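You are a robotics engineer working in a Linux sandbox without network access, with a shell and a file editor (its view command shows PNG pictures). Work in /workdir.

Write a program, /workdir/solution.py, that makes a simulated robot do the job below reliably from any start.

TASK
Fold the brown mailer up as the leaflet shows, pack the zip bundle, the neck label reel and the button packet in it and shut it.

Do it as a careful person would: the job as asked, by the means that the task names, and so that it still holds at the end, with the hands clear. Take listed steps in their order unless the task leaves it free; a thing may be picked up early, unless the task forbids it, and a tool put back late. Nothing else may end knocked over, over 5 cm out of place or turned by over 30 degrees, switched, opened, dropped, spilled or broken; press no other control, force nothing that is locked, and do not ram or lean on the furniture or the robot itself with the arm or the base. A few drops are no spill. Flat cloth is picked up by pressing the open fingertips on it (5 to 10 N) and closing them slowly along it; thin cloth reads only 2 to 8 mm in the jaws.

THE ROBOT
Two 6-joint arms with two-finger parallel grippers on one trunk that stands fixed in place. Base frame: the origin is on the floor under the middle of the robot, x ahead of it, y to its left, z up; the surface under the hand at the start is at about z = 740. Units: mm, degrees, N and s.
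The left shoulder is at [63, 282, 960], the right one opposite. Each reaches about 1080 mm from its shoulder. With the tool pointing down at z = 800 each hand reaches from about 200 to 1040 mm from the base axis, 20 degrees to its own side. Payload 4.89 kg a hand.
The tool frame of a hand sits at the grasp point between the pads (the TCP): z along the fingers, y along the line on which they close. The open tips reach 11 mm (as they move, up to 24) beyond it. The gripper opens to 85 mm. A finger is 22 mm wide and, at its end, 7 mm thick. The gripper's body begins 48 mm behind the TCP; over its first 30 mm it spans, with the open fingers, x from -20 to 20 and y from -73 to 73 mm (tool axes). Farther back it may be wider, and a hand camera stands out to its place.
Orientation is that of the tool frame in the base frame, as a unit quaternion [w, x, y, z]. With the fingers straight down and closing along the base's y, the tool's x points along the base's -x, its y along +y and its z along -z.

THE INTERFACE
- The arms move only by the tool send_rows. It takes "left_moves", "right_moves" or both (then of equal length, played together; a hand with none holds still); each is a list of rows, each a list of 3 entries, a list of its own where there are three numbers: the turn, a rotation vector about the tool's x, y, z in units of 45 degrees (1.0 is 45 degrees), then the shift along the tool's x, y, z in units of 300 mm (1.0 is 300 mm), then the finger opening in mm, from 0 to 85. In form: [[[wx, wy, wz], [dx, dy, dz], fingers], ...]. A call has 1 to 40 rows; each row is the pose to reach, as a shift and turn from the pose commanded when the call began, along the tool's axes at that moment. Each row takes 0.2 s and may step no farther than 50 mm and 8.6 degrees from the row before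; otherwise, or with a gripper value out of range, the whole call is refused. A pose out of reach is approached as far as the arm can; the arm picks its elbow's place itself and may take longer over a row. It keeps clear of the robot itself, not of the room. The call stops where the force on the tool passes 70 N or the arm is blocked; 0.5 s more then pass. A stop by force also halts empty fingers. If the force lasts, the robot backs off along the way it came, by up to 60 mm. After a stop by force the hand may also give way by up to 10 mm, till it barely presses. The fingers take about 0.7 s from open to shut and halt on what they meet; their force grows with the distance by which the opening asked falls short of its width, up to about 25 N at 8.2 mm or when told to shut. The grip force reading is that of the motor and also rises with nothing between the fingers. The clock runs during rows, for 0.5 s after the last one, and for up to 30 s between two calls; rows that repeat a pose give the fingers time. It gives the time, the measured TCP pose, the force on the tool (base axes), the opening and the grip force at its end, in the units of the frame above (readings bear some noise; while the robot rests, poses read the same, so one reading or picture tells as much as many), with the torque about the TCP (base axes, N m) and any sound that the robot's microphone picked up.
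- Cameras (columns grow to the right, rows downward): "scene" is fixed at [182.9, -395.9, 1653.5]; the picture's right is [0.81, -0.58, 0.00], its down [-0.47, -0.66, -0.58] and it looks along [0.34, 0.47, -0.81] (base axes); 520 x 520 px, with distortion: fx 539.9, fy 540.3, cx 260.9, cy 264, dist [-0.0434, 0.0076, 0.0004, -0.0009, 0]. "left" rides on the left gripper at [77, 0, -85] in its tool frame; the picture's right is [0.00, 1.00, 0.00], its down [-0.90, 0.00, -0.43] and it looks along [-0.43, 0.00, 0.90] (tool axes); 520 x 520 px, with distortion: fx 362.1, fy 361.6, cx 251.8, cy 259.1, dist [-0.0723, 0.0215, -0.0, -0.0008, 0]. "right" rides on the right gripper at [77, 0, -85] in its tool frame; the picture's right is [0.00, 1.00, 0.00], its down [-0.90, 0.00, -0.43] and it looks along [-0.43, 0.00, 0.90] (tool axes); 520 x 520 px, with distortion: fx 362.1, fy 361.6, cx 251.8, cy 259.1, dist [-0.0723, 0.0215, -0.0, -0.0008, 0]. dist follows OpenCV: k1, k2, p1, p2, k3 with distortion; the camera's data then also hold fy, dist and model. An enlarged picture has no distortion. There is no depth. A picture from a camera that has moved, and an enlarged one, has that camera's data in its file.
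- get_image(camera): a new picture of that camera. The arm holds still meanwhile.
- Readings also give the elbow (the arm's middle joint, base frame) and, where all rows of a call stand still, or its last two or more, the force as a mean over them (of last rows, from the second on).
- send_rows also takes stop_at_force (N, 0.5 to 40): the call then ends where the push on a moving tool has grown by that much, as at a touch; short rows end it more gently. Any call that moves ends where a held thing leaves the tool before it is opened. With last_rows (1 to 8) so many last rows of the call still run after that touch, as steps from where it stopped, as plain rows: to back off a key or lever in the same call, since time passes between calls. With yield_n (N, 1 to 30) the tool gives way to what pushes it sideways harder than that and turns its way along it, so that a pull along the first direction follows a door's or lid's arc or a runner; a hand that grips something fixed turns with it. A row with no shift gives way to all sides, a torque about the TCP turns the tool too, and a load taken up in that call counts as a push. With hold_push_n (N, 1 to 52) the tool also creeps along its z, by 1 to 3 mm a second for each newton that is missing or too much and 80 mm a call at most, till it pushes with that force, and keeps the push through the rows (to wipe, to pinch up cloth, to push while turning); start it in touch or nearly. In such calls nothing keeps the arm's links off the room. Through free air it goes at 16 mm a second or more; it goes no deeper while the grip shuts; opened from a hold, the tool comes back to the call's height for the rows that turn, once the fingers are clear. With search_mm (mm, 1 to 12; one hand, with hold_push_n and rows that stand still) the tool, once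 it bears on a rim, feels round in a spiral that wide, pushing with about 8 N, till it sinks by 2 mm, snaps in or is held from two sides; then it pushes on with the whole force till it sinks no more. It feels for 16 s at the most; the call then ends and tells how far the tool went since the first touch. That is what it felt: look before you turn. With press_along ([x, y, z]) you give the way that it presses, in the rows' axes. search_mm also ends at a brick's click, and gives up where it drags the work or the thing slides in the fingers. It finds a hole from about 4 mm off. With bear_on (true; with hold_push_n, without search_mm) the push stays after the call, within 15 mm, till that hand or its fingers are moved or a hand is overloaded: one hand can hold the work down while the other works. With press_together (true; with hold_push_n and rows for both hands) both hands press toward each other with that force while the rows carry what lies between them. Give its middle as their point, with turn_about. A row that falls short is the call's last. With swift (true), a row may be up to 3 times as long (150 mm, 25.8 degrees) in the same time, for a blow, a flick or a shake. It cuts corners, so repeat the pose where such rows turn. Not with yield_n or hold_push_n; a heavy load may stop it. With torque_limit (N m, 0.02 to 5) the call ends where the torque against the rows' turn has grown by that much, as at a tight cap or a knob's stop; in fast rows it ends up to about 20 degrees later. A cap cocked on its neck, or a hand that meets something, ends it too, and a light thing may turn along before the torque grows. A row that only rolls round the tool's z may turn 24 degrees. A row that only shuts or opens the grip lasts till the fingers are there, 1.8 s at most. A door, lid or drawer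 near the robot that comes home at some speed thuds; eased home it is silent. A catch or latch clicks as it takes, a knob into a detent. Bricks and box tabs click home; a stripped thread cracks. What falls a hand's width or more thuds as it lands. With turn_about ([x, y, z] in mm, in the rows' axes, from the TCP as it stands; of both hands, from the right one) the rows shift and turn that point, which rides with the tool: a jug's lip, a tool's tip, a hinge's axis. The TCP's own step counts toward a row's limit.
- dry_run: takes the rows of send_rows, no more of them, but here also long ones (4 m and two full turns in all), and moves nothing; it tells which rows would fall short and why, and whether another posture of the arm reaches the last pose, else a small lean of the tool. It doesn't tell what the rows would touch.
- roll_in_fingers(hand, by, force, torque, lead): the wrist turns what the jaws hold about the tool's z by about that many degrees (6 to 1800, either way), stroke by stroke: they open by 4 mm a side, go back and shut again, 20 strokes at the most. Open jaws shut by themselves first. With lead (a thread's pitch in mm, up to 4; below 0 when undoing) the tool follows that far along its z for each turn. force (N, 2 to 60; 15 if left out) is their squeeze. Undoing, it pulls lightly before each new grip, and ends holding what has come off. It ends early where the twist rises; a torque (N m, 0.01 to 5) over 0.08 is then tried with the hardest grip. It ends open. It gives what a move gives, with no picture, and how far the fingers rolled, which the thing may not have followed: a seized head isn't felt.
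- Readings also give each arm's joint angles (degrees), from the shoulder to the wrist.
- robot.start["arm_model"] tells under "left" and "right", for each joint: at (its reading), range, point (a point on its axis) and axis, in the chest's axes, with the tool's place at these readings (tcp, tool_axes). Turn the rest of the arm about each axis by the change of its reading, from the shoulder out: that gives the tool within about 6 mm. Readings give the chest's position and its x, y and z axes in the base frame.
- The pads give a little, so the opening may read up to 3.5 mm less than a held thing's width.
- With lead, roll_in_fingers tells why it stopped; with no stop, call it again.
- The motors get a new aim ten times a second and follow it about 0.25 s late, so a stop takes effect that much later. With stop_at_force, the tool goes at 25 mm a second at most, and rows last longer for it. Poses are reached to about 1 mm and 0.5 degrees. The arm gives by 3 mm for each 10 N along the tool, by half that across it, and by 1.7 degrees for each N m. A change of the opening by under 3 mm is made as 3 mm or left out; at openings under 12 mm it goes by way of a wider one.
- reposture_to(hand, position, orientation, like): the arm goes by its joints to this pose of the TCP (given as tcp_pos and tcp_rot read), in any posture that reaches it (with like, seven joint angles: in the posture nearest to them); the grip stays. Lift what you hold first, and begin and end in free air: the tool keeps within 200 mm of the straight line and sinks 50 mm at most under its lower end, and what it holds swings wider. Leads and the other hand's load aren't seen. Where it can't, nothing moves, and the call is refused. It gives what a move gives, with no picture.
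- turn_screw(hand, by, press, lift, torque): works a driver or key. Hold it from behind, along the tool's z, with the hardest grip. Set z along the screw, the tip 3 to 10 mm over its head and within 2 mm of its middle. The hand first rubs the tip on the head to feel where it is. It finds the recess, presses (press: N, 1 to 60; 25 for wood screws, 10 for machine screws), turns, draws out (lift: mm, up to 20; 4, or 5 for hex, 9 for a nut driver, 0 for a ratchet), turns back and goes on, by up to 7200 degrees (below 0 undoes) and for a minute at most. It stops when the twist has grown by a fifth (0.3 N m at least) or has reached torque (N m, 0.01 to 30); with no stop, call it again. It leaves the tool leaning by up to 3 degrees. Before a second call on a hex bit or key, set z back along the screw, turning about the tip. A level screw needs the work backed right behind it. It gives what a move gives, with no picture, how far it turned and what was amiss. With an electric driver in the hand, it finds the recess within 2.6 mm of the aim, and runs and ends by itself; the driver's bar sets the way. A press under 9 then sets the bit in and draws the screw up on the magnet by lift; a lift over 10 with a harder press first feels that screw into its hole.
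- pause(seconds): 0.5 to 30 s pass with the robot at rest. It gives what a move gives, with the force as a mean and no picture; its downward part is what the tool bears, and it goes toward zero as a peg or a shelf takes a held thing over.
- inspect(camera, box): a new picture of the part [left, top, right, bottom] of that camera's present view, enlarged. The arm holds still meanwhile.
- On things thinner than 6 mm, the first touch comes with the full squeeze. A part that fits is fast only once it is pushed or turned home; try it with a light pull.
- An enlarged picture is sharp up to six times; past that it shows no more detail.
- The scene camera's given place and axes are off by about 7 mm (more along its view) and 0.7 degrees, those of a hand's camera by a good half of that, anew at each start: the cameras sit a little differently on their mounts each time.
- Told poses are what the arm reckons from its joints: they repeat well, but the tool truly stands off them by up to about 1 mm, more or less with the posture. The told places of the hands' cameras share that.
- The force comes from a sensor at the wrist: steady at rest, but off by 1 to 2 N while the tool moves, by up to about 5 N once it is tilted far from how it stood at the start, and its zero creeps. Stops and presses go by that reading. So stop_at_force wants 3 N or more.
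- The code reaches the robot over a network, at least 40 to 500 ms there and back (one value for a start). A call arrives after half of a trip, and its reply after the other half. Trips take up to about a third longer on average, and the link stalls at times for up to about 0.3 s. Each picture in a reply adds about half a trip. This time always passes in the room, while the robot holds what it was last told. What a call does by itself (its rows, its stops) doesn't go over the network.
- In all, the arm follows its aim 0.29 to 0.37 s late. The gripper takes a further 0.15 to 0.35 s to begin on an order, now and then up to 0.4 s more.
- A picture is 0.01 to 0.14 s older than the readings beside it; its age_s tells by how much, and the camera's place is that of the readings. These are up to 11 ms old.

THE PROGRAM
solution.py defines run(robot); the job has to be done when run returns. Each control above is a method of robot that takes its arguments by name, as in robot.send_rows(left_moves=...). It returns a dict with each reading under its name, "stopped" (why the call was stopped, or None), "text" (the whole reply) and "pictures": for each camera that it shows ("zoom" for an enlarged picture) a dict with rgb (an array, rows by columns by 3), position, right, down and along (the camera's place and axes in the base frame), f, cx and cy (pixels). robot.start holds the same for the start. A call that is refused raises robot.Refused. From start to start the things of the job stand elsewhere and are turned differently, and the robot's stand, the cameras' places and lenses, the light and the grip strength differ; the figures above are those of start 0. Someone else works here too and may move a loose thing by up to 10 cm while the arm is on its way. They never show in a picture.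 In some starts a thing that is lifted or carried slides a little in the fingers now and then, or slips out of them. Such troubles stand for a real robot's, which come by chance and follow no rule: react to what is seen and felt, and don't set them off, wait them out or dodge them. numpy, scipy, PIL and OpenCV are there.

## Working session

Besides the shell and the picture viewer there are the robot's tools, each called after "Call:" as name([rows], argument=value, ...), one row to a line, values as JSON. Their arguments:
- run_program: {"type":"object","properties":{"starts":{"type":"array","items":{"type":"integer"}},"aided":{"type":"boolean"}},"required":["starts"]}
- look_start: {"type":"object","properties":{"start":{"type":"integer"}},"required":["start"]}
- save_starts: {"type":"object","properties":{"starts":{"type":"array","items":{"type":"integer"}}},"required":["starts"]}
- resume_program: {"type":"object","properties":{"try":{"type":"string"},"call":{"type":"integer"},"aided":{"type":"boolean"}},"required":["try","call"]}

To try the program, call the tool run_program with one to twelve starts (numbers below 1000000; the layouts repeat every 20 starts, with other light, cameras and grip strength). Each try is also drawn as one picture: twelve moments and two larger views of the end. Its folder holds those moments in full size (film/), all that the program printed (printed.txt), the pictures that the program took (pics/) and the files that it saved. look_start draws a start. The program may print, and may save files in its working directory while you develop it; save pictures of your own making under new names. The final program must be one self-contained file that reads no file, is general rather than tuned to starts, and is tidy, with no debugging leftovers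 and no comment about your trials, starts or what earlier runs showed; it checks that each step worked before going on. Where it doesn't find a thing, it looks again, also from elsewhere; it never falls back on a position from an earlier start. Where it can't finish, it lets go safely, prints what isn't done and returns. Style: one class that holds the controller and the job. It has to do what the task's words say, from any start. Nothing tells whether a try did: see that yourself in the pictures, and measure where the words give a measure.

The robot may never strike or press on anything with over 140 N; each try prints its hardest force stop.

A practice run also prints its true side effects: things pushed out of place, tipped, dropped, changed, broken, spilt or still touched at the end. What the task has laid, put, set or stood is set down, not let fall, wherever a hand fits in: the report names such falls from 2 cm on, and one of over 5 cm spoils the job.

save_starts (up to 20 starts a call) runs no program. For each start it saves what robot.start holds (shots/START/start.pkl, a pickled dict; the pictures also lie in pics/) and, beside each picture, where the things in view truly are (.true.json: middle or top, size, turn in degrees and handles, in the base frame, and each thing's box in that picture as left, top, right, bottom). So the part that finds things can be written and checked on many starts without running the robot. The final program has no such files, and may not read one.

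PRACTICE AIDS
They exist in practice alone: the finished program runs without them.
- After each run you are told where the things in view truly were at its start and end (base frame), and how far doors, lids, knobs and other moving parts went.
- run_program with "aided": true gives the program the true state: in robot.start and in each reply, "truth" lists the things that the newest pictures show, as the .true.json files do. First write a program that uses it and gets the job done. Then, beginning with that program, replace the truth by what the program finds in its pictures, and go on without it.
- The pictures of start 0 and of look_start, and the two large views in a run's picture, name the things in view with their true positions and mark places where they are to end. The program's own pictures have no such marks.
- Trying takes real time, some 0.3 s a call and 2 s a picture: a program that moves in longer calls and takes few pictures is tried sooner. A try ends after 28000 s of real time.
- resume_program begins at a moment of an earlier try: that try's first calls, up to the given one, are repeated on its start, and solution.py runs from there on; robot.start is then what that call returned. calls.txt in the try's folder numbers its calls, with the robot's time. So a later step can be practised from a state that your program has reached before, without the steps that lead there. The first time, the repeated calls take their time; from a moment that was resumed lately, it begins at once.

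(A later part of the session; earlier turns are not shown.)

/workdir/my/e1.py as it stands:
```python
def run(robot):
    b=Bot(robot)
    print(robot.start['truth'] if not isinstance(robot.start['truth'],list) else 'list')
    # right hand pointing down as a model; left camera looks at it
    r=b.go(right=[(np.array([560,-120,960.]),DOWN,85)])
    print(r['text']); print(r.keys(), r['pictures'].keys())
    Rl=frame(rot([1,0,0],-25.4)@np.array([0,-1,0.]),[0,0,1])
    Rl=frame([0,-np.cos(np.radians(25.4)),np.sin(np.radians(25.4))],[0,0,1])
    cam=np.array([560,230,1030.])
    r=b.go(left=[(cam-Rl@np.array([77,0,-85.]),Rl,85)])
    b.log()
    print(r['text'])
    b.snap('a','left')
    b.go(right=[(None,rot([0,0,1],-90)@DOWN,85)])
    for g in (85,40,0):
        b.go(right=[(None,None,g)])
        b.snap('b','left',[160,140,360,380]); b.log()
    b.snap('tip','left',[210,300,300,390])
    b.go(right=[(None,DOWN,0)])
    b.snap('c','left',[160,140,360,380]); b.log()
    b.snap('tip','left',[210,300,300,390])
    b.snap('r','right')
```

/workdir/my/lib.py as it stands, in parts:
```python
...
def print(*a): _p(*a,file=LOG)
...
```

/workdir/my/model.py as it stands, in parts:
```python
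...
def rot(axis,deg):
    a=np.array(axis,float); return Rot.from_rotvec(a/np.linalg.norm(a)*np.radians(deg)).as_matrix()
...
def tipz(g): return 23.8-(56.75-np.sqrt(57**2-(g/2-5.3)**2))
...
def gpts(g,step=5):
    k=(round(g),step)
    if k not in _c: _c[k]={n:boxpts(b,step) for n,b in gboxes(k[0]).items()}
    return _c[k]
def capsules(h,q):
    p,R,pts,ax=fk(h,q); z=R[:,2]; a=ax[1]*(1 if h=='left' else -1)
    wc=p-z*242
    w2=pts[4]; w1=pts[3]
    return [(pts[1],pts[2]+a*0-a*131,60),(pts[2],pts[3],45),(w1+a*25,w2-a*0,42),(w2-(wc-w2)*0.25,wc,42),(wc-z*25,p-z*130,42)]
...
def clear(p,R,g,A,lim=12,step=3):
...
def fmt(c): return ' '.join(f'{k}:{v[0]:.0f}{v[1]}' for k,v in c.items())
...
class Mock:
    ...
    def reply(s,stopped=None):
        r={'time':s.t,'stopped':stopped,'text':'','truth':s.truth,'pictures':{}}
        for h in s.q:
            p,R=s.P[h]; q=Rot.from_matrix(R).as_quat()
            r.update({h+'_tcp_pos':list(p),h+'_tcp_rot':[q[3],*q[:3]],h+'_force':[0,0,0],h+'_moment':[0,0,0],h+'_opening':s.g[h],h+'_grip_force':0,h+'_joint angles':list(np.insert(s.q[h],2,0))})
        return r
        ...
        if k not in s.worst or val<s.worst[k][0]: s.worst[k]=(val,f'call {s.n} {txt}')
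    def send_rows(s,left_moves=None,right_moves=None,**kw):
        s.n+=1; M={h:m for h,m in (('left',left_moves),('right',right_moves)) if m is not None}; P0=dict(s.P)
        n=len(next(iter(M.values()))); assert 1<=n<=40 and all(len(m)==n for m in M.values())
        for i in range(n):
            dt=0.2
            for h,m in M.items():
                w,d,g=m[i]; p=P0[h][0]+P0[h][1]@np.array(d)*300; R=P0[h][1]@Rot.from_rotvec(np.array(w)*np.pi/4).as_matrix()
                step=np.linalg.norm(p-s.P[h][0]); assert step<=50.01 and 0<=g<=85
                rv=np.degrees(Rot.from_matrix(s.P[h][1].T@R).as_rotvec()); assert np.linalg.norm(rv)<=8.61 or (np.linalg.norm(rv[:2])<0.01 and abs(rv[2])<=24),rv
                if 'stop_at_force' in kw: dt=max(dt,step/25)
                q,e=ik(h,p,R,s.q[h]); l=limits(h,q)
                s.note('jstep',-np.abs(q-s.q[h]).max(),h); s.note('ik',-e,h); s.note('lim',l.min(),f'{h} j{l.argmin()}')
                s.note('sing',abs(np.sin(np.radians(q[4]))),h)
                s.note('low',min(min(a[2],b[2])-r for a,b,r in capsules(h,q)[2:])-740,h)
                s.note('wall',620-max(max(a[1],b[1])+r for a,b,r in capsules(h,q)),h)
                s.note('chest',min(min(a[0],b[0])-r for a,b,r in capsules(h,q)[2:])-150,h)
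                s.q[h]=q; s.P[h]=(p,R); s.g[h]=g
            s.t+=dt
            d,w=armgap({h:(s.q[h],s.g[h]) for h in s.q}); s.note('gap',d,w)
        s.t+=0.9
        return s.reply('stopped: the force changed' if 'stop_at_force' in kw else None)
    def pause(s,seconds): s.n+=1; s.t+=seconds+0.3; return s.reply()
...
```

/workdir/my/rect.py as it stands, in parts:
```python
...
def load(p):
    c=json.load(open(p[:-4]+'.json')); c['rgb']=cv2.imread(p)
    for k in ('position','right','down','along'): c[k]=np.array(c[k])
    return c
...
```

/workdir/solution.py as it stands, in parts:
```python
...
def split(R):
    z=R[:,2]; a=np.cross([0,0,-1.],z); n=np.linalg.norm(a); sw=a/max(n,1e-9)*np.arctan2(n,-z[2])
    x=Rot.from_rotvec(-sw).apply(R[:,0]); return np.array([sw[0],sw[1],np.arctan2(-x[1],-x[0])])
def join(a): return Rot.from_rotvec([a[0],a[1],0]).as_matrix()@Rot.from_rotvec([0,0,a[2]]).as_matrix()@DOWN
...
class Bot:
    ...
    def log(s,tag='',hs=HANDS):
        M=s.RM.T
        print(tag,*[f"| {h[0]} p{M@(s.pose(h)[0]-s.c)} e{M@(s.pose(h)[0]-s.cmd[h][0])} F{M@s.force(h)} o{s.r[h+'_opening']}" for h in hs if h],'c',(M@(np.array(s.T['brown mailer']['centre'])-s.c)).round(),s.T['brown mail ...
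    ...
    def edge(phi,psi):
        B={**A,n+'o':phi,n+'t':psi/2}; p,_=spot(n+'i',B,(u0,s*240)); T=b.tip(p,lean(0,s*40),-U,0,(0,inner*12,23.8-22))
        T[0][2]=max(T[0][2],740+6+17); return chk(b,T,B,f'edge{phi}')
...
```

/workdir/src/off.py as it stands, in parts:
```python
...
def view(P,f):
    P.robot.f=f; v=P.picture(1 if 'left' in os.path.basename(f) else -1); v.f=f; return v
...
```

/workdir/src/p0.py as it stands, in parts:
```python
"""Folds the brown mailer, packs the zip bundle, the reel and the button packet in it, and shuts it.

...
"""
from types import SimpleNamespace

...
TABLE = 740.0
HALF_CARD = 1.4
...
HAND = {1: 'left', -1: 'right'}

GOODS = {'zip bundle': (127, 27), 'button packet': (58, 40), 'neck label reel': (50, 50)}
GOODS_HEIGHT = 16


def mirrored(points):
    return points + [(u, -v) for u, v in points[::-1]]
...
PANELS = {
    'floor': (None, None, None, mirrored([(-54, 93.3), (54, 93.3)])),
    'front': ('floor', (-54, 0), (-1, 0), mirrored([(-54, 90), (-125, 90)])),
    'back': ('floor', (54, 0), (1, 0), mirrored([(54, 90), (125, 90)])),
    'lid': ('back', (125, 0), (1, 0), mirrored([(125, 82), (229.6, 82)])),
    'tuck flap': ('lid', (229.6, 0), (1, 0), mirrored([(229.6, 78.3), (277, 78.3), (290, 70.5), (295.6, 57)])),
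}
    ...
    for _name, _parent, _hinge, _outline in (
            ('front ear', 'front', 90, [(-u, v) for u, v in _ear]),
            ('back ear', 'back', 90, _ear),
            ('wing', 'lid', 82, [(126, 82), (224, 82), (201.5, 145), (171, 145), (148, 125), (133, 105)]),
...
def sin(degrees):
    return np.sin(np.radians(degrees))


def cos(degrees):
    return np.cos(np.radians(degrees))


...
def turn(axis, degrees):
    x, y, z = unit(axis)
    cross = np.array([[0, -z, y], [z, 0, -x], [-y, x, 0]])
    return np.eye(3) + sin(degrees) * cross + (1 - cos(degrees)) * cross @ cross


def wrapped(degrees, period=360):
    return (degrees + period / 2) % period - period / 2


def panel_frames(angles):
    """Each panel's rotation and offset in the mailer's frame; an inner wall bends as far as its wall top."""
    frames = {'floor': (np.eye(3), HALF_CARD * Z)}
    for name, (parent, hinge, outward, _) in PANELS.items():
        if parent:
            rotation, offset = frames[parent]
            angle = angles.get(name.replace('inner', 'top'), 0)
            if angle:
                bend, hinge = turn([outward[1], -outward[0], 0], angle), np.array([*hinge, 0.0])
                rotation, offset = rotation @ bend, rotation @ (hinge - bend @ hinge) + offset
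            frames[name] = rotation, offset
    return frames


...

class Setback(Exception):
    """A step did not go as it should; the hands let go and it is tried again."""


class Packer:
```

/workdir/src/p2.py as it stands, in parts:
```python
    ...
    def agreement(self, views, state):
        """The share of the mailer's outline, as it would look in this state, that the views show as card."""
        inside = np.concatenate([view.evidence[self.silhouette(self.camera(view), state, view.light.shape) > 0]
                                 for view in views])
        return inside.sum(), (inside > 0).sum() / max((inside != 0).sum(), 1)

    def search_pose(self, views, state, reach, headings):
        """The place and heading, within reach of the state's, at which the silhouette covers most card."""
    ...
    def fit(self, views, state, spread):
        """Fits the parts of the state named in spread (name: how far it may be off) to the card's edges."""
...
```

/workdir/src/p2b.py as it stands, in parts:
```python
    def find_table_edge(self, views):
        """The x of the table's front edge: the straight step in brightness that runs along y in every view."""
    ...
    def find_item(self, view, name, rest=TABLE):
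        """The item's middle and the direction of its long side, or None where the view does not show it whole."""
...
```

View /workdir/my/m.png

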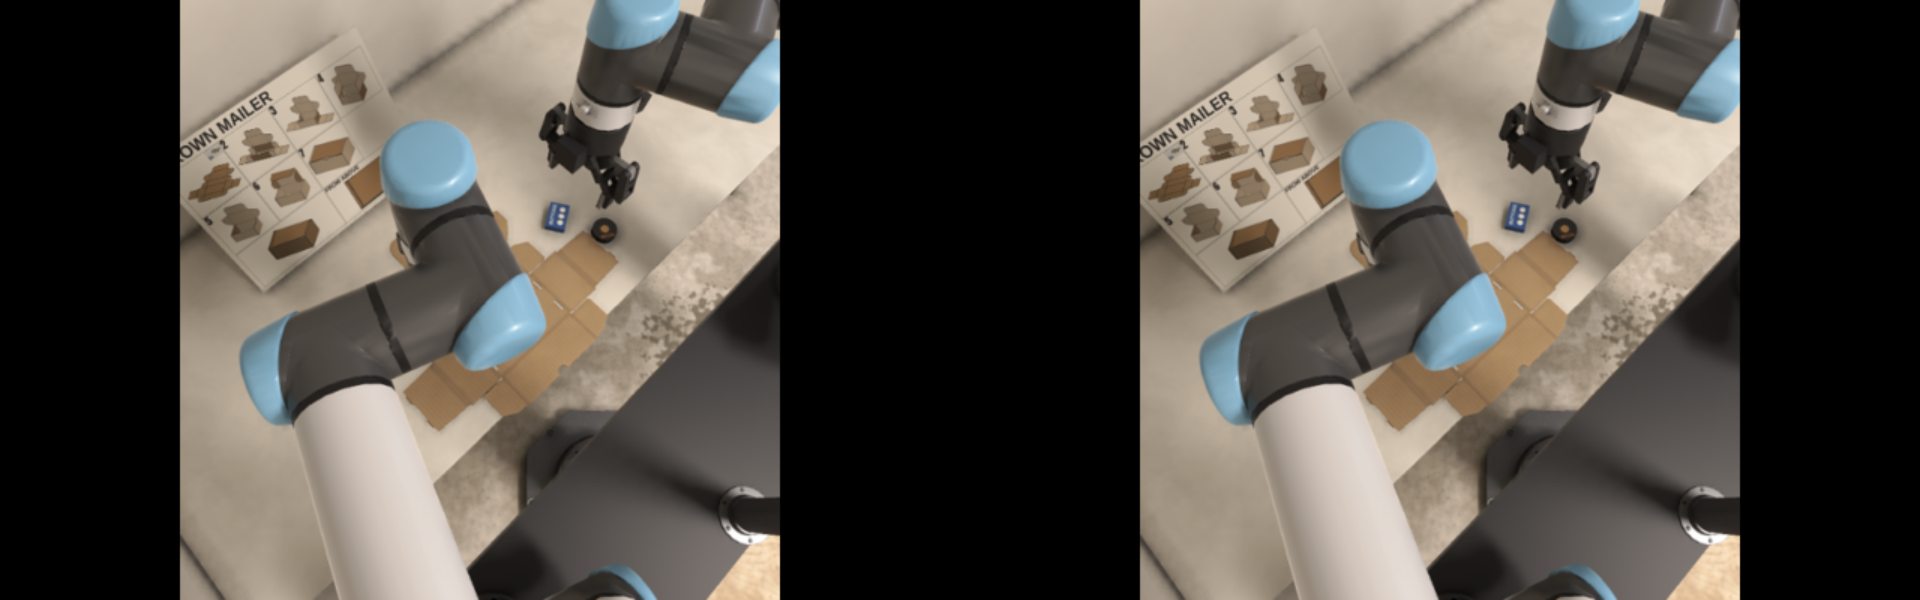

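```bash
cd /workdir; python3 - <<'E'
import json,numpy as np
c=json.load(open('/workdir/runs/024_start16/pics/000_scene.json'))
def bp(x,y,z):
    x=(x-1140)/600*520; y=y/600*520
    d=np.array(c['along'])+np.array(c['right'])*(x-c['cx'])/c['f']+np.array(c['down'])*(y-c['cy'])/c['f']; p=np.array(c['position']); return (p+d*(z-p[2])/d[2]).round()
print(c['position'])
for z in (797,):
  print('post',bp(1700,515,z),'edge',bp(1740,250,z),bp(1440,570,z),bp(1600,400,z))
print('table edge',bp(1740,150,740),bp(1380,480,740))
E
tail -30 runs/023_start1/log.txt | cut -c1-260
```

```text
[224.1, 292.0, 1705.0]
post [-68.  -2. 797.] edge [ 168. -442.  797.] [159. 355. 797.] [163. -26. 797.]
table edge [ 310. -693.  740.] [329. 339. 740.]
== wing right t=348
w40 | r p[  41.  -145.1  142. ] e[ 1.3 -1.  -1.2] F[-0.4 -4.1 -0.2] o24.4 c [-1.  0.  2.] -91.0 b=91 f=90 lbe=90 lfe=90 lI=88 lO=90 lT=92 Lid=4 rbe=90 rLidWing=32 rT=83
w100 | r p[ 35.  -99.8 143.6] e[ 0.6 -0.9 -1.2] F[-2.1 -6.3 -0.6] o48.1 c [0. 1. 3.] -90.0 f=91 lbe=90 lfe=90 lI=88 lO=90 lT=92 Lid=2 rbe=90 rI=96 rLidWing=99 rT=83
w158 | r p[ 47.9 -60.9 144.6] e[ 0.9 -0.7 -1.6] F[-3.1 -4.3  0.8] o22.9 c [0. 1. 2.] -90.0 f=90 lbe=90 lfe=90 lI=88 lO=90 lT=92 Lid=-2 rbe=90 rLidWing=156 rT=83 tFlap=65
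rel | r p[  37.3 -170.7  164.3] e[ 0.9 -0.5 -0.8] F[-2.6 -3.8 -0.5] o44.0 c [-1.  1.  2.] -90.0 b=90 f=90 lbe=90 lfe=90 lI=88 lO=90 lT=92 rfe=90 rLidWing=89 rT=83
  look w1 [0. 1. 2.] -90.0 0 b=90 f=90 lbe=90 lfe=90 lI=88 lO=90 lT=92 rfe=90 rLidWing=89 rT=83
press | r p[   1.7 -102.5   86. ] e[0. 0. 0.] F[-3.2 -1.8 23.4] o72.5 c [0. 0. 1.] -90.0 b=90 f=90 lT=92 rbe=90 rfe=90 rI=96 rLidWing=89 rO=90 rT=83 tFlap=65
== wing left t=379
w40 | l p[ 39.3 144.1 143.8] e[-0.4 -0.   0.6] F[-2.2  1.   0. ] o24.8 c [-2.  1.  2.] -89.0 lbe=90 lLidWing=29 lO=90 lT=92 Lid=8 rbe=90 rfe=90 rI=96 rLidWing=89 rO=90 rT=83
w100 | l p[ 33.4  98.5 145. ] e[-1.  -0.4  0.2] F[-3.3  0.5  1. ] o48.8 c [-3.  1.  3.] -88.0 lbe=90 lLidWing=102 lO=90 lT=92 Lid=3 rbe=90 rfe=90 rI=96 rLidWing=89 rO=90 rT=83
w158 | l p[ 45.8  59.8 146.5] e[-1.2 -0.4  0.3] F[-5.   0.1  0.2] o22.9 c [-3.  1.  2.] -88.0 lbe=90 lLidWing=158 lT=92 Lid=-2 rbe=90 rfe=90 rI=96 rLidWing=89 rO=90 rT=83 tFlap=65
rel | l p[ 35.7 169.8 165.4] e[-0.7 -0.4  0.3] F[-3.4 -1.3  0.1] o44.0 c [-3.  1.  1.] -88.0 b=90 f=90 lLidWing=90 lT=92 rbe=90 rfe=90 rI=96 rLidWing=89 rO=90 rT=83
  look w2 [-3.  1.  1.] -88.0 0 b=90 f=90 lLidWing=90 lT=92 rbe=90 rfe=90 rI=96 rLidWing=89 rO=90 rT=83
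== cage t=398
c7 | l p[ 35.6   9.5 177.4] e[-1.1 -0.5  0.9] F[-1.   0.3  3.2] o47.7 c [0. 0. 1.] -88.0 b=90 f=90 lLidWing=90 Lid=6 rbe=90 rfe=90 rI=96 rLidWing=89 rO=90 rT=83 tFlap=110
  look cage [0. 0. 1.] -88.0 0 b=90 f=90 lLidWing=90 Lid=6 rbe=90 rfe=90 rI=96 rLidWing=89 rO=90 rT=83 tFlap=110
c30 | l p[  0.9   9.4 159.8] e[-0.7 -0.6  2.2] F[ 0.2 -0.7  5. ] o41.1 c [0. 0. 1.] -88.0 b=91 lLidWing=90 lT=92 Lid=26 rbe=90 rfe=90 rI=96 rLidWing=89 rO=90 rT=83 tFlap=112
c46 | l p[-16.2   9.5 142.8] e[-0.8 -0.5  2.7] F[-2.   0.5  4.4] o41.1 c [0. 0. 1.] -88.0 f=90 lLidWing=90 lT=92 Lid=41 rbe=90 rfe=90 rI=96 rLidWing=89 rO=90 rT=83 tFlap=114
  look cage [0. 0. 1.] -88.0 0 f=90 lLidWing=90 lT=92 Lid=41 rbe=90 rfe=90 rI=96 rLidWing=89 rO=90 rT=83 tFlap=114
c58 | l p[-19.5   9.7 123.8] e[-0.9 -0.3  2.5] F[-2.9  0.4  5.8] o48.5 c [0. 0. 1.] -88.0 f=90 lLidWing=90 lT=92 Lid=53 rbe=90 rfe=90 rI=96 rLidWing=89 rO=90 rT=83 tFlap=114
STOP stopped in row 2 (left hand): the held thing left the tool; the commanded pose is now the measured one
c67 | l p[-24.2   9.5 117.4] e[-1.3 -0.5  1.4] F[0.2 0.1 2.3] o46.6 c [0. 0. 1.] -88.0 f=90 lLidWing=90 lT=92 Lid=61 rbe=90 rfe=90 rI=96 rLidWing=89 rO=90 rT=83 tFlap=111
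  look cage [0. 0. 1.] -88.0 0 f=90 lLidWing=90 lT=92 Lid=61 rbe=90 rfe=90 rI=96 rLidWing=89 rO=90 rT=83 tFlap=111
l78 | l p[-56.1   9.9 103.4] e[-1.2 -0.1  1.1] F[1.8 1.  2.1] o81.0 c [0. 0. 1.] -88.0 f=90 lLidWing=90 lT=92 Lid=75 rbe=90 rfe=90 rI=96 rLidWing=89 rO=90 rT=83 tFlap=102
STOP stopped in row 2 (right hand): the held thing left the tool; the commanded pose is now the measured one
l87 | l p[-75.8   9.9  93.1] e[-1.  -0.1  0.7] F[-0.3  0.4  1.8] o80.7 c [-17.   2.   1.] -86.0 f=90 lfe=90 lI=88 lLidWing=90 lO=90 lT=92 Lid=84 rfe=90 rLidWing=89 rT=83 tFlap=96
home | l p[-73.5  10.   80.6] e[ 1.2 -0.   5. ] F[ 2.6  1.4 10.8] o83.2 c [-17.   2.   1.] -86.0 f=89 lfe=90 lI=88 lLidWing=90 lO=90 lT=92 Lid=92 rfe=90 rLidWing=89 rT=83 tFlap=88
off | l p[-76.7  10.3 155.9] e[-2.   0.3  0.3] F[-0.8  0.  -0.8] o80.3 c [-17.   2.   1.] -86.0 f=89 lfe=90 lI=88 lLidWing=90 lO=90 lT=92 Lid=91 rfe=90 rLidWing=89 rT=83 tFlap=88
  look shut [-17.    1.6   1. ] -86.0 0 lbe=90 lfe=90 lI=88 lLidWing=90 lO=90 lT=92 rfe=90 rI=96 rLidWing=89 rO=90 rT=83
end | l p[-32.  260.1 203.5] e[-2.   0.1 -0.5] F[-1.1  0.2 -0.1] o0.0 c [-17.   2.   1.] -86.0 lbe=90 lfe=90 lI=88 lLidWing=90 lO=90 lT=92 rfe=90 rI=96 rLidWing=89 rO=90 rT=83
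```

```bash
cd /workdir; cut -c1-230 runs/022_start1/log.txt | sed 's/rfe=/rf=/; s/| r p[^|]*o[0-9.]* c/ c/' | head -70
```

```text
pinch  c [0. 0. 2.] -89.0 b=78
held  c [ 1. -0.  2.] -89.0 b=92
== ears left t=141
be40 | l p[ 47.7 145.8  41.3] e[ 0.4  0.4 -0.1] F[-1.8 -1.5  0.4] o16.3 c [-4. -3.  2.] -86.0 b=91 lbe=24 rbe=3
be100 | l p[ 32.1 112.7  40.4] e[ 0.1  0.  -0.1] F[-3.1  0.4 -0.5] o39.6 c [-2. -2.  2.] -87.0 b=91 lbe=100 rbe=2
be148 | l p[39.6 82.9 40.2] e[-0.3  0.3 -0.5] F[-3.2 -1.1 -0.7] o35.9 c [0. 0. 2.] -89.0 b=91 lbe=147
  look be [0. 0. 2.] -89.0 0 b=91 lbe=147
rel | l p[ 35.1 182.   50.4] e[-0.8 -0.1 -0.5] F[-3.5 -2.  -0.1] o32.9 c [0. 0. 2.] -89.0 b=91 lbe=85
fe100 | l p[-35.8 109.4  40.7] e[0.  0.1 0.2] F[-3.7  0.1  0.1] o40.0 c [ 2. -1.  2.] -89.0 b=92 lbe=85 lfe=100
fe148 | l p[-42.3  78.7  40.9] e[-0.   0.6 -0.2] F[-3.3  0.4  0.1] o27.4 c [-0. -1.  2.] -88.0 b=92 f=89 lbe=85 lfe=145
  look ears [ 1. -0.  2.] -89.0 0 b=91 lfe=83
== side left t=174
lifted | l p[-12.2 280.4  82.1] e[-0.2  0.  -0.9] F[-2.9 -1.  -0.6] o0.0  c [-0. -2. 25.] -89.0 b=77 f=83 rO=2
lowered | l p[-12.6 238.5  22.7] e[-0.6  0.1 -0.3] F[-3.   1.2 -0.4] o0.0  c [-1. -1.  1.] -89.0 b=91 lI=5 lO=10 lT=6
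40 | l p[-12.5 206.   98.7] e[-0.5 -0.2 -0.3] F[-2.1  0.2 -0.7] o0.0  c [-1. -1.  2.] -89.0 b=91 lI=8 lO=38 lT=9
  tilt 0
90 | l p[-11.4 120.7 126.7] e[ 0.6 -0.2  0.5] F[-2.6  0.9  2.3] o55.9 c [-2. -9.  8.] -88.0 b=91 lbe=88 lfe=84 lI=18 lO=65 lT=17 rO=3
roll90 | l p[-11.4  83.1  91.9] e[0.6 0.1 1.5] F[-1.6  1.2  3.1] o44.4 c [-1. -9.  5.] -89.0 b=91 lbe=90 lfe=90 lI=15 lO=90 lT=75 rO=2
roll105 | l p[-11.9  80.5  86. ] e[ 0.1 -0.4  1.7] F[-0.8  0.5  4.1] o41.4 c [ -1. -10.   4.] -89.0 b=90 lbe=90 lfe=90 lI=27 lO=90 lT=83
roll120 | l p[-11.5  78.4  78.4] e[ 0.5 -0.6  1.3] F[-1.   0.   2.9] o41.4 c [-0. -9.  4.] -89.0 b=90 lbe=90 lfe=90 lI=43 lO=90 lT=86
roll135 | l p[-12.   78.4  69.2] e[-0.  -0.1  0.4] F[-1.2 -1.1  1.7] o38.1 c [-0. -9.  5.] -89.0 b=90 f=83 lbe=90 lfe=90 lI=59 lO=90 lT=89 rO=2
roll150 | l p[-11.8  79.2  60. ] e[ 0.2 -0.1  0.1] F[-0.2 -1.2  1.6] o32.6 c [-0. -8.  5.] -89.0 b=90 f=84 lbe=90 lfe=89 lI=73 lO=90 lT=90 rO=2
roll165 | l p[-10.4  80.6  54.5] e[ 1.6 -3.4  2.9] F[  1.2 -12.2   6.7] o24.8 c [-0. -7.  3.] -90.0 b=90 f=84 lbe=89 lfe=89 lI=76 lO=89 lT=89
shut14 | l p[-9.3 82.  52.8] e[ 2.7 -6.2  6.8] F[  0.7 -16.5  13.5] o19.2  c [-0. -5.  1.] -91.0 b=90 f=84 lbe=89 lfe=89 lI=86 lO=89 lT=82
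shut9 | l p[-9.6 83.1 52.8] e[ 2.4 -7.1  8.8] F[ -0.1 -19.   18.7] o16.6  c [-0. -5.  1.] -91.0 b=90 f=84 lbe=89 lfe=89 lI=94 lO=89 lT=77
shut0 | l p[-9.5 83.5 52.8] e[ 2.5 -6.7  8.8] F[ -0.2 -18.1  19. ] o15.9  c [-0. -5.  1.] -91.0 b=90 f=84 lbe=90 lfe=89 lI=97 lO=89 lT=75
shut14 | l p[-10.7  86.   45.8] e[ 1.3 -2.2  1.8] F[ 0.6 -6.9  3.6] o15.5  c [ 1. -7.  3.] -90.0 b=90 f=84 lbe=90 lfe=90 lI=109 lO=90 lT=69
shut11 | l p[-11.1  86.1  36.6] e[ 0.9 -3.6  2.6] F[ -0.2 -10.9   6. ] o12.9  c [ 1. -6.  2.] -91.0 b=90 f=84 lbe=90 lfe=90 lI=103 lO=90 lT=77
shut0 | l p[-11.   85.6  36.4] e[ 1.  -4.6  2.4] F[ -0.3 -14.7   5. ] o9.6  c [ 1. -5.  2.] -91.0 b=90 f=84 lbe=90 lfe=90 lI=102 lO=90 lT=78
open | l p[-10.4  82.6  38.6] e[ 1.6 -7.6  4.6] F[-0.8  0.4  0. ] o30.3 c [-1. -9.  3.] -89.0 b=91 f=84 lbe=90 lfe=90 lI=101 lO=90 lT=78
  look done [-1.2 -9.   1. ] -89.0 0 lbe=90 lfe=90 lI=101 lO=90 lT=78
pinch | l p[-56.3  36.   65. ] e[-0.  -0.2 -0.4] F[-1.8  0.2 -0.5] o3.0 c [-1.  1.  2.] -89.0 f=88 lbe=90 lfe=90 lI=101 lO=90 lT=78
held | l p[-53.4  36.   64.9] e[ 0.6 -0.1  1.5] F[-2.6  0.2  4.2] o3.0 c [0. 0. 2.] -89.0 f=90 lbe=90 lfe=90 lI=101 lO=90 lT=79
== ears right t=228
be40  c [-1.  0.  2.] -90.0 f=90 lbe=90 lfe=90 lI=101 lO=90 lT=79 rbe=35
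be100  c [0. 0. 2.] -89.0 f=90 lbe=90 lfe=90 lI=101 lO=90 lT=79 rbe=100
be148  c [0. 1. 1.] -89.0 b=90 f=90 lfe=90 lI=101 lO=90 lT=79 rbe=145
  look be [0. 1. 1.] -89.0 0 b=90 f=90 lfe=90 lI=101 lO=90 lT=79 rbe=145
rel  c [0. 1. 1.] -89.0 f=90 lbe=90 lfe=90 lI=101 lO=90 lT=79 rbe=84
fe100  c [1. 1. 1.] -88.0 f=90 lbe=90 lfe=90 lI=101 lO=90 lT=79 rbe=84 rf=98
fe148  c [0. 1. 1.] -89.0 b=91 f=90 lbe=90 lfe=90 lI=101 lO=90 lT=79 rbe=84 rf=148
  look ears [0. 1. 1.] -89.0 0 b=90 f=90 lbe=90 lfe=90 lI=101 lO=90 lT=79 rf=85
== side right t=255
lifted | l p[-53.6  47.3  82. ] e[ 0.4 -0.4 -0.4] F[-2.1 -0.3 -0.2] o3.0  c [-1.  2. 20.] -89.0 b=90 f=85 lbe=90 lfe=90 lI=101 lO=90 lT=79 rf=85
lowered | l p[-54.3  36.8  64.8] e[-0.3  0.6  1.4] F[-2.   2.4  2.2] o3.0  c [-1.  1.  2.] -89.0 b=89 f=90 lbe=90 lfe=90 lI=101 lO=90 lT=79 rI=6 rO=9 rT=6
40 | l p[-54.   36.4  64.5] e[0.  0.3 1.1] F[-1.8  1.3  3. ] o3.0  c [-1.  1.  1.] -89.0 b=82 f=90 lbe=90 lfe=90 lI=101 lO=90 lT=79 rI=8 rO=38 rT=9
  tilt 0
90  c [-1.  1.  2.] -89.0 f=90 lfe=90 lI=101 lO=90 lT=79 rbe=90 rf=90 rI=6 rO=90 rT=7
roll90  c [-1.  1.  2.] -89.0 f=90 lfe=90 lI=101 lO=90 lT=79 rbe=89 rf=89 rI=12 rO=88 rT=74
roll105  c [-1.  1.  1.] -89.0 f=90 lfe=90 lI=101 lO=90 lT=79 rbe=89 rf=89 rI=12 rO=89 rT=86
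roll120  c [-1.  1.  1.] -89.0 f=90 lfe=90 lI=101 lO=90 lT=79 rbe=89 rf=89 rI=25 rO=89 rT=88
roll135  c [-1.  1.  1.] -89.0 f=90 lfe=90 lI=101 lO=90 lT=79 rbe=89 rf=89 rI=42 rO=89 rT=90
roll150  c [-1.  1.  2.] -89.0 f=90 lfe=90 lI=101 lO=90 lT=79 rbe=89 rf=89 rI=58 rO=89 rT=90
roll165  c [-1.  1.  1.] -89.0 f=90 lbe=90 lfe=90 lI=101 lO=90 lT=79 rbe=90 rf=89 rI=73 rO=89 rT=91
shut14 | l p[-54.   35.9  64. ] e[ 0.  -0.2  0.6] F[-0.9 -3.1  2. ] o3.0  c [-1.  1.  1.] -89.0 f=90 lbe=90 lfe=90 lI=101 lO=90 lT=79 rbe=89 rf=89 rI=82 rO=89 rT=8
shut9 | l p[-54.   35.9  64. ] e[ 0.  -0.2  0.6] F[-0.8 -3.3  1.9] o3.0  c [-1.  0.  1.] -89.0 f=90 lbe=90 lfe=90 lI=101 lO=90 lT=79 rbe=89 rf=89 rI=87 rO=89 rT=81
shut0 | l p[-54.   35.8  64. ] e[ 0.  -0.3  0.6] F[-0.9 -3.7  2.2] o3.0  c [-1.  0.  1.] -89.0 f=90 lbe=90 lfe=90 lI=101 lO=90 lT=79 rbe=89 rf=89 rI=89 rO=89 rT=80
shut14 | l p[-54.   35.8  64. ] e[ 0.  -0.3  0.6] F[-0.7 -3.1  1.9] o3.0  c [-1.  0.  1.] -89.0 f=90 lbe=90 lfe=90 lI=101 lO=90 lT=79 rbe=89 rf=89 rI=90 rO=89 rT=7
   SOUND heard: click, click
shut11 | l p[-54.   36.2  64. ] e[0.  0.1 0.6] F[-1.7 -1.1  3.5] o3.0  c [-1.  1.  1.] -89.0 f=90 lbe=90 lfe=90 lI=101 lO=90 lT=79 rbe=90 rf=90 rI=97 rO=90 rT=83
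open  c [-1.  1.  2.] -89.0 f=90 lbe=90 lfe=90 lI=101 lO=90 lT=79 rbe=90 rf=90 rI=96 rO=90 rT=83
  look done [-1.  1.  1.] -89.0 0 f=90 lfe=90 lI=101 lT=79 rbe=90 rf=90 rI=96 rO=90 rT=83
```

```bash
cd /workdir/my; cat > q4.py <<'E'
import numpy as np, model
from model import rot,clear,fmt,tipz
def unit(v): v=np.array(v,float); return v/np.linalg.norm(v)
def frame(z,x):
    z=unit(z); x=np.array(x,float); x=unit(x-z*(x@z)); return np.stack([x,np.cross(z,x),z],1)
A=dict(front=90,back=90,lo=90,ro=90,lt=90,rt=90,lfe=90,rfe=90,lbe=90,rbe=90)
def gap(p,R,g,A=A):
    c=clear(np.array(p)-R[:,2]*tipz(g),R,g,A,lim=30,step=3); c.pop('table',0); c.pop('floor',0); k=min(c,key=lambda k:c[k][0]); return c[k][0],k,c[k][1]
for g in (32,):
  for z in (12,20,28,36,45):
    for l in (0,8,15,22,30):
        R=frame([np.sin(np.radians(l)),0,-np.cos(np.radians(l))],[0,1,0])
        r=[(gap((u,0,z),R,g),u) for u in range(-22,36,2)]; b=max(r); print('z',z,'lean',l,b,end=' | ')
    print()
E
python3 q4.py | sed 's/np.float64//g'
```

```text
z 12 lean 0 (((-0.3), 'front', 'link-'), -16) | z 12 lean 8 (((-0.8), 'front', 'link-'), -6) | z 12 lean 15 (((-1.1), 'front', 'fin2-'), -16) | z 12 lean 22 (((-1.2), 'front', 'knu-'), 18) | z 12 lean 30 (((-1.1), 'front', 'knu-'), -6) | 
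z 20 lean 0 (((-0.3), 'front', 'link-'), -16) | z 20 lean 8 (((-0.4), 'front', 'link-'), -6) | z 20 lean 15 (((-1.1), 'lid', 'knu2+'), 10) | z 20 lean 22 (((-0.8), 'front', 'knu-'), 12) | z 20 lean 30 (((-1.0), 'front', 'fin2-'), -6) | 
z 28 lean 0 (((-0.1), 'lid', 'knu2+'), -8) | z 28 lean 8 (((0.2), 'front', 'link-'), -4) | z 28 lean 15 (((-0.4), 'front', 'link-'), 2) | z 28 lean 22 (((-0.8), 'front', 'knu-'), 12) | z 28 lean 30 (((-1.0), 'front', 'knu-'), 30) | 
z 36 lean 0 (((3.8), 'lid', 'knu2+'), -18) | z 36 lean 8 (((1.2), 'lid', 'knu2+'), -4) | z 36 lean 15 (((1.3), 'front', 'fin2-'), 0) | z 36 lean 22 (((0.8), 'front', 'knu-'), 16) | z 36 lean 30 (((-0.9), 'front', 'knu-'), 20) | 
z 45 lean 0 (((3.8), 'lid', 'knu2+'), -18) | z 45 lean 8 (((7.4), 'front', 'fin-'), -12) | z 45 lean 15 (((5.9), 'front', 'fin2-'), 2) | z 45 lean 22 (((3.6), 'lid', 'knu2+'), 16) | z 45 lean 30 (((0.7), 'back', 'fin+'), 30) | 
```

```bash
cd /workdir/src; python3 - <<'E'
s=open('p0.py').read()
s=s.replace('from types import','import re\nfrom types import')
s=s.replace('''def panel_frames''','''def pointing(along, x):
    """The tool's axes for fingers along the given direction and the camera's side as near as can be to x."""
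    along = unit(along)
    x = unit(x - along * (along @ x))
    return np.stack([x, np.cross(along, x), along], 1)


def leaning(u=0, v=0):
    """The fingers' direction when the hand leans from upright toward u and toward v."""
    return -unit([np.tan(np.radians(u)), np.tan(np.radians(v)), 1])


def blend(first, second, share):
    """An orientation between two others; the wrist turns the way that keeps it inside its range."""
    down, parts = pointing(-Z, -U), []
    for axes in (first, second):
        normal = np.cross(-Z, axes[:, 2])
        lean = normal / max(np.linalg.norm(normal), 1e-9) * np.arctan2(np.linalg.norm(normal), -axes[2, 2])
        x = Rotation.from_rotvec(-lean).apply(axes[:, 0])
        parts.append(np.array([lean[0], lean[1], np.arctan2(-x[1], -x[0])]))
    mixed = parts[0] * (1 - share) + parts[1] * share
    return (Rotation.from_rotvec(mixed * (1, 1, 0)) * Rotation.from_rotvec(mixed * Z)).as_matrix() @ down


def angle_between(first, second):
    return np.degrees(np.arccos(np.clip((np.trace(first.T @ second) - 1) / 2, -1, 1)))


def finger_reach(opening):
    """How far the fingertips stand beyond the TCP."""
    return np.sqrt(57 ** 2 - (opening / 2 - 5.3) ** 2) - 32.95


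def panel_frames''')
s=s.replace('''class Setback''','''def outer_face(name, angles, u, v):
    """A point on the outer face of a panel, given by its place on the flat blank, and that face's normal."""
    rotation, offset = panel_frames(angles)[name]
    return rotation @ (u, v, -HALF_CARD) + offset, -rotation[:, 2]


class Setback''')
s=s.replace('''class Packer:
''','''class Packer:
    """Controls both arms and carries out the job.  A pose is (TCP position, tool axes, finger opening)."""

    def __init__(self, robot):
        self.robot = robot
        self.reading = robot.start
        self.aim = {side: (*self.measured(side), min(self.opening(side), 85.0)) for side in HAND}
        self.clicked = False
        self.table_tint = {}
        self.mounting = {}
        self.edge = None
        self.box = {'x': 560.0, 'y': 60.0, 'heading': 0.0}
        self.goods = {}
        self.carried = None

''')
open('p0.py','w').write(s)
E
cat > p1.py <<'E'
    # ------------------------------------------------------------------ moving

    def measured(self, side):
        w, x, y, z = self.reading[HAND[side] + '_tcp_rot']
        return np.array(self.reading[HAND[side] + '_tcp_pos'], float), Rotation.from_quat([x, y, z, w]).as_matrix()

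    def opening(self, side):
        return float(self.reading[HAND[side] + '_opening'])

    def resync(self, side):
        """Takes the measured pose for the commanded one, which holds where nothing pushes on the hand."""
        self.aim[side] = (*self.measured(side), self.aim[side][2])

    def note(self, reply):
        self.reading = reply
        self.clicked |= bool(re.search(r'heard:.*click', reply.get('text') or ''))

    def wait(self, seconds):
        self.note(self.robot.pause(seconds=seconds))

    def rows_along(self, paths, speed, spin):
        """Cuts the hands' paths into rows of equal number that keep to the speed and the rate of turn."""
        rows, now = {side: [] for side in paths}, {side: self.aim[side] for side in paths}
        for index in range(max(map(len, paths.values()))):
            goal = {side: path[min(index, len(path) - 1)] for side, path in paths.items()}
            count = 1
            for side in paths:
                turns = [blend(now[side][1], goal[side][1], share) for share in np.linspace(0, 1, 5)]
                seconds = max(np.linalg.norm(goal[side][0] - now[side][0]) / speed,
                              4 * max(map(angle_between, turns, turns[1:])) / spin)
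                count = max(count, int(np.ceil(seconds / 0.2 - 0.01)))
            for side in paths:
                rows[side] += [(now[side][0] + share * (goal[side][0] - now[side][0]),
                                blend(now[side][1], goal[side][1], share), goal[side][2])
                               for share in np.arange(1, count + 1) / count]
            now = goal
        return rows

    def send(self, rows, **options):
        """Sends rows of poses as they are; returns why the call was stopped, or None."""
        moves = {}
        for side, poses in rows.items():
            start, axes, _ = self.aim[side]
            moves[HAND[side] + '_moves'] = [
                [(Rotation.from_matrix(axes.T @ turned).as_rotvec() / (np.pi / 4)).tolist(),
                 (axes.T @ (position - start) / 300).tolist(), float(np.clip(opening, 0, 85))]
                for position, turned, opening in poses]
        self.note(self.robot.send_rows(**moves, **options))
        self.aim.update({side: poses[-1] for side, poses in rows.items()})
        return self.reading['stopped']

    def move_both(self, paths, speed=150, spin=40):
        """Moves the hands along their paths.  A load that leaves the fingers stops a call, but not the move."""
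        while all(paths.values()):
            rows = self.rows_along(paths, speed, spin)
            done, stopped = 40, self.send({side: poses[:40] for side, poses in rows.items()})
            if stopped:
                row = re.search(r'row (\d+)', stopped)
                done = int(row.group(1)) - 1 if row else 0
                for side in paths:
                    self.aim[side] = (*self.measured(side), rows[side][done][2])
                if 'left the tool' not in stopped:
                    raise Setback(stopped)
            paths = {side: poses[done:] for side, poses in rows.items()}
        for side in paths:
            if np.linalg.norm(self.measured(side)[0] - self.aim[side][0]) > 25:
                raise Setback(f'the {HAND[side]} hand fell short of its pose')

    def move(self, side, path, speed=150, spin=40):
        self.move_both({side: path}, speed, spin)

    def touch(self, side, pose, force, speed=12):
        """Moves straight toward the pose until the push has grown by that force; returns the way left over."""
        start = self.aim[side][0]
        rows = self.rows_along({side: [pose]}, max(speed, np.linalg.norm(pose[0] - start) / 7.9), 40)
        stopped = self.send(rows, stop_at_force=force)
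        if not stopped:
            return 0.0
        way = unit(pose[0] - start)
        left_over = max((pose[0] - self.measured(side)[0]) @ way, 0.0)
        self.aim[side] = (pose[0] - left_over * way, *pose[1:])
        return left_over

    def grip(self, side, opening):
        self.move(side, [(*self.aim[side][:2], opening)])
        return self.opening(side)

    def shifted(self, pose, u=0, v=0, z=0, opening=None):
        """The pose moved along the mailer's axes."""
        shift = turn(Z, self.box['heading']) @ (u, v, z)
        return pose[0] + shift, pose[1], pose[2] if opening is None else opening

    def tip(self, point, along, x, opening=0, offset=None, frame=None):
        """The pose that has the fingertips, or the tool's point at offset, at a point in the mailer's frame."""
        frame = frame or self.box
        heading = turn(Z, frame['heading'])
        axes = heading @ pointing(along, x)
        offset = finger_reach(opening) * Z if offset is None else offset
        return (frame['x'], frame['y'], TABLE) + heading @ point - axes @ offset, axes, opening

    def against(self, point, normal, along, x, opening, finger):
        """The pose in which one finger (+1 or -1 on the tool's y) bears on a face at a point, without entering it."""
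        axes, reach = pointing(along, x), finger_reach(opening)
        corners = np.array([(width, finger * (opening / 2 + thickness), reach - back) for width in (-11, 11)
                            for thickness, back in ((0, 0), (4.8, 0), (12, 6.5))]) @ axes.T
        end = axes @ (0, finger * (opening / 2 + 2.4), reach)
        return self.tip(point - end - normal * ((corners - end) @ normal).min(), along, x, opening, np.zeros(3))

    def press_down(self, side, pose, force, approach):
        """Comes down on the card at the pose and keeps pressing there while the other hand works."""
        self.move(side, approach + [self.shifted(pose, z=11)], 200)
        if not 0 < self.touch(side, self.shifted(pose, z=-11), 7) < 19:
            raise Setback('the holding hand did not meet the card where it should')
        self.send({side: [self.aim[side]] * 5}, hold_push_n=force, bear_on=True,
                  press_along=(-self.aim[side][1][2]).tolist())
        self.resync(side)

    def stop_pressing(self, side, height, outward=0):
        self.send(self.rows_along({side: [self.shifted(self.aim[side], z=25),
                                          self.shifted(self.aim[side], v=side * outward, z=height + 12)]}, 150, 40))
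        self.resync(side)

    def view_pose(self, side):
        return np.array([self.box['x'] + 15, self.box['y'] + side * 140, TABLE + 320]), pointing(-Z, side * V), 85

    def stand_back(self, sides):
        """Takes the hands round the mailer to where they look down on it from either side."""
        paths = {}
        for side in sides:
            (position, axes, opening), view = self.aim[side], self.view_pose(side)
            if position[2] > TABLE + 280:
                paths[side] = [self.aim[side], view] if len(sides) > 1 else [view]
            else:
                aside = self.box['y'] + side * max(side * (position[1] - self.box['y']), 190)
                height = max(position[2] + 20, TABLE + 190)
                paths[side] = [(np.array([position[0], aside, height]), blend(axes, view[1], 0.5), opening), view]
        self.move_both(paths, 230)
        for side in sides:
            if np.linalg.norm(self.measured(side)[0] - self.aim[side][0]) > 0.9:
                self.resync(side)

    def let_go(self):
        """Sets down what is carried, opens what is gripped, and backs both hands out along their fingers."""
        if self.carried:
            self.put_aside()
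        for side in HAND:
            self.resync(side)
            position, axes, _ = self.aim[side]
            if position[2] < TABLE + 280:
                opening = min(self.opening(side) + 22, 85) if self.opening(side) > 1.5 else 0
                self.grip(side, opening)
                self.send(self.rows_along({side: [(position - 80 * axes[:, 2] + 15 * Z, axes, opening)]}, 80, 40))
                self.resync(side)
        self.stand_back(HAND)

E
cat >> p2b.py <<'E'
    def look(self, sides=HAND, unsure=(), reach=40):
        """Measures where the mailer is and how its panels stand; the unsure ones may be at any angle."""
        for wide in (False, True, False):
            self.stand_back(sides)
            views = [self.picture(side) for side in sides]
            headings = range(-180, 180, 6) if wide else np.linspace(-reach / 5, reach / 5, int(reach / 8) * 2 + 1)
            state = self.search_pose(views, self.box, 200 if wide else reach, headings)
            for name in unsure:
                trials = [{**state, name: angle} for angle in range(0, 116, 5)]
                state = max(trials, key=lambda trial: self.agreement(views, trial)[0])
            spread = {name: 6 for name in PANELS if name != 'floor' and 'inner' not in name}
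            state, support = self.fit(views, state, {'x': 20, 'y': 20, 'heading': 8, **spread})
            self.last_look = support, self.agreement(views, state)[1]
            if support > 40 * len(views) and self.agreement(views, state)[1] > 0.9:
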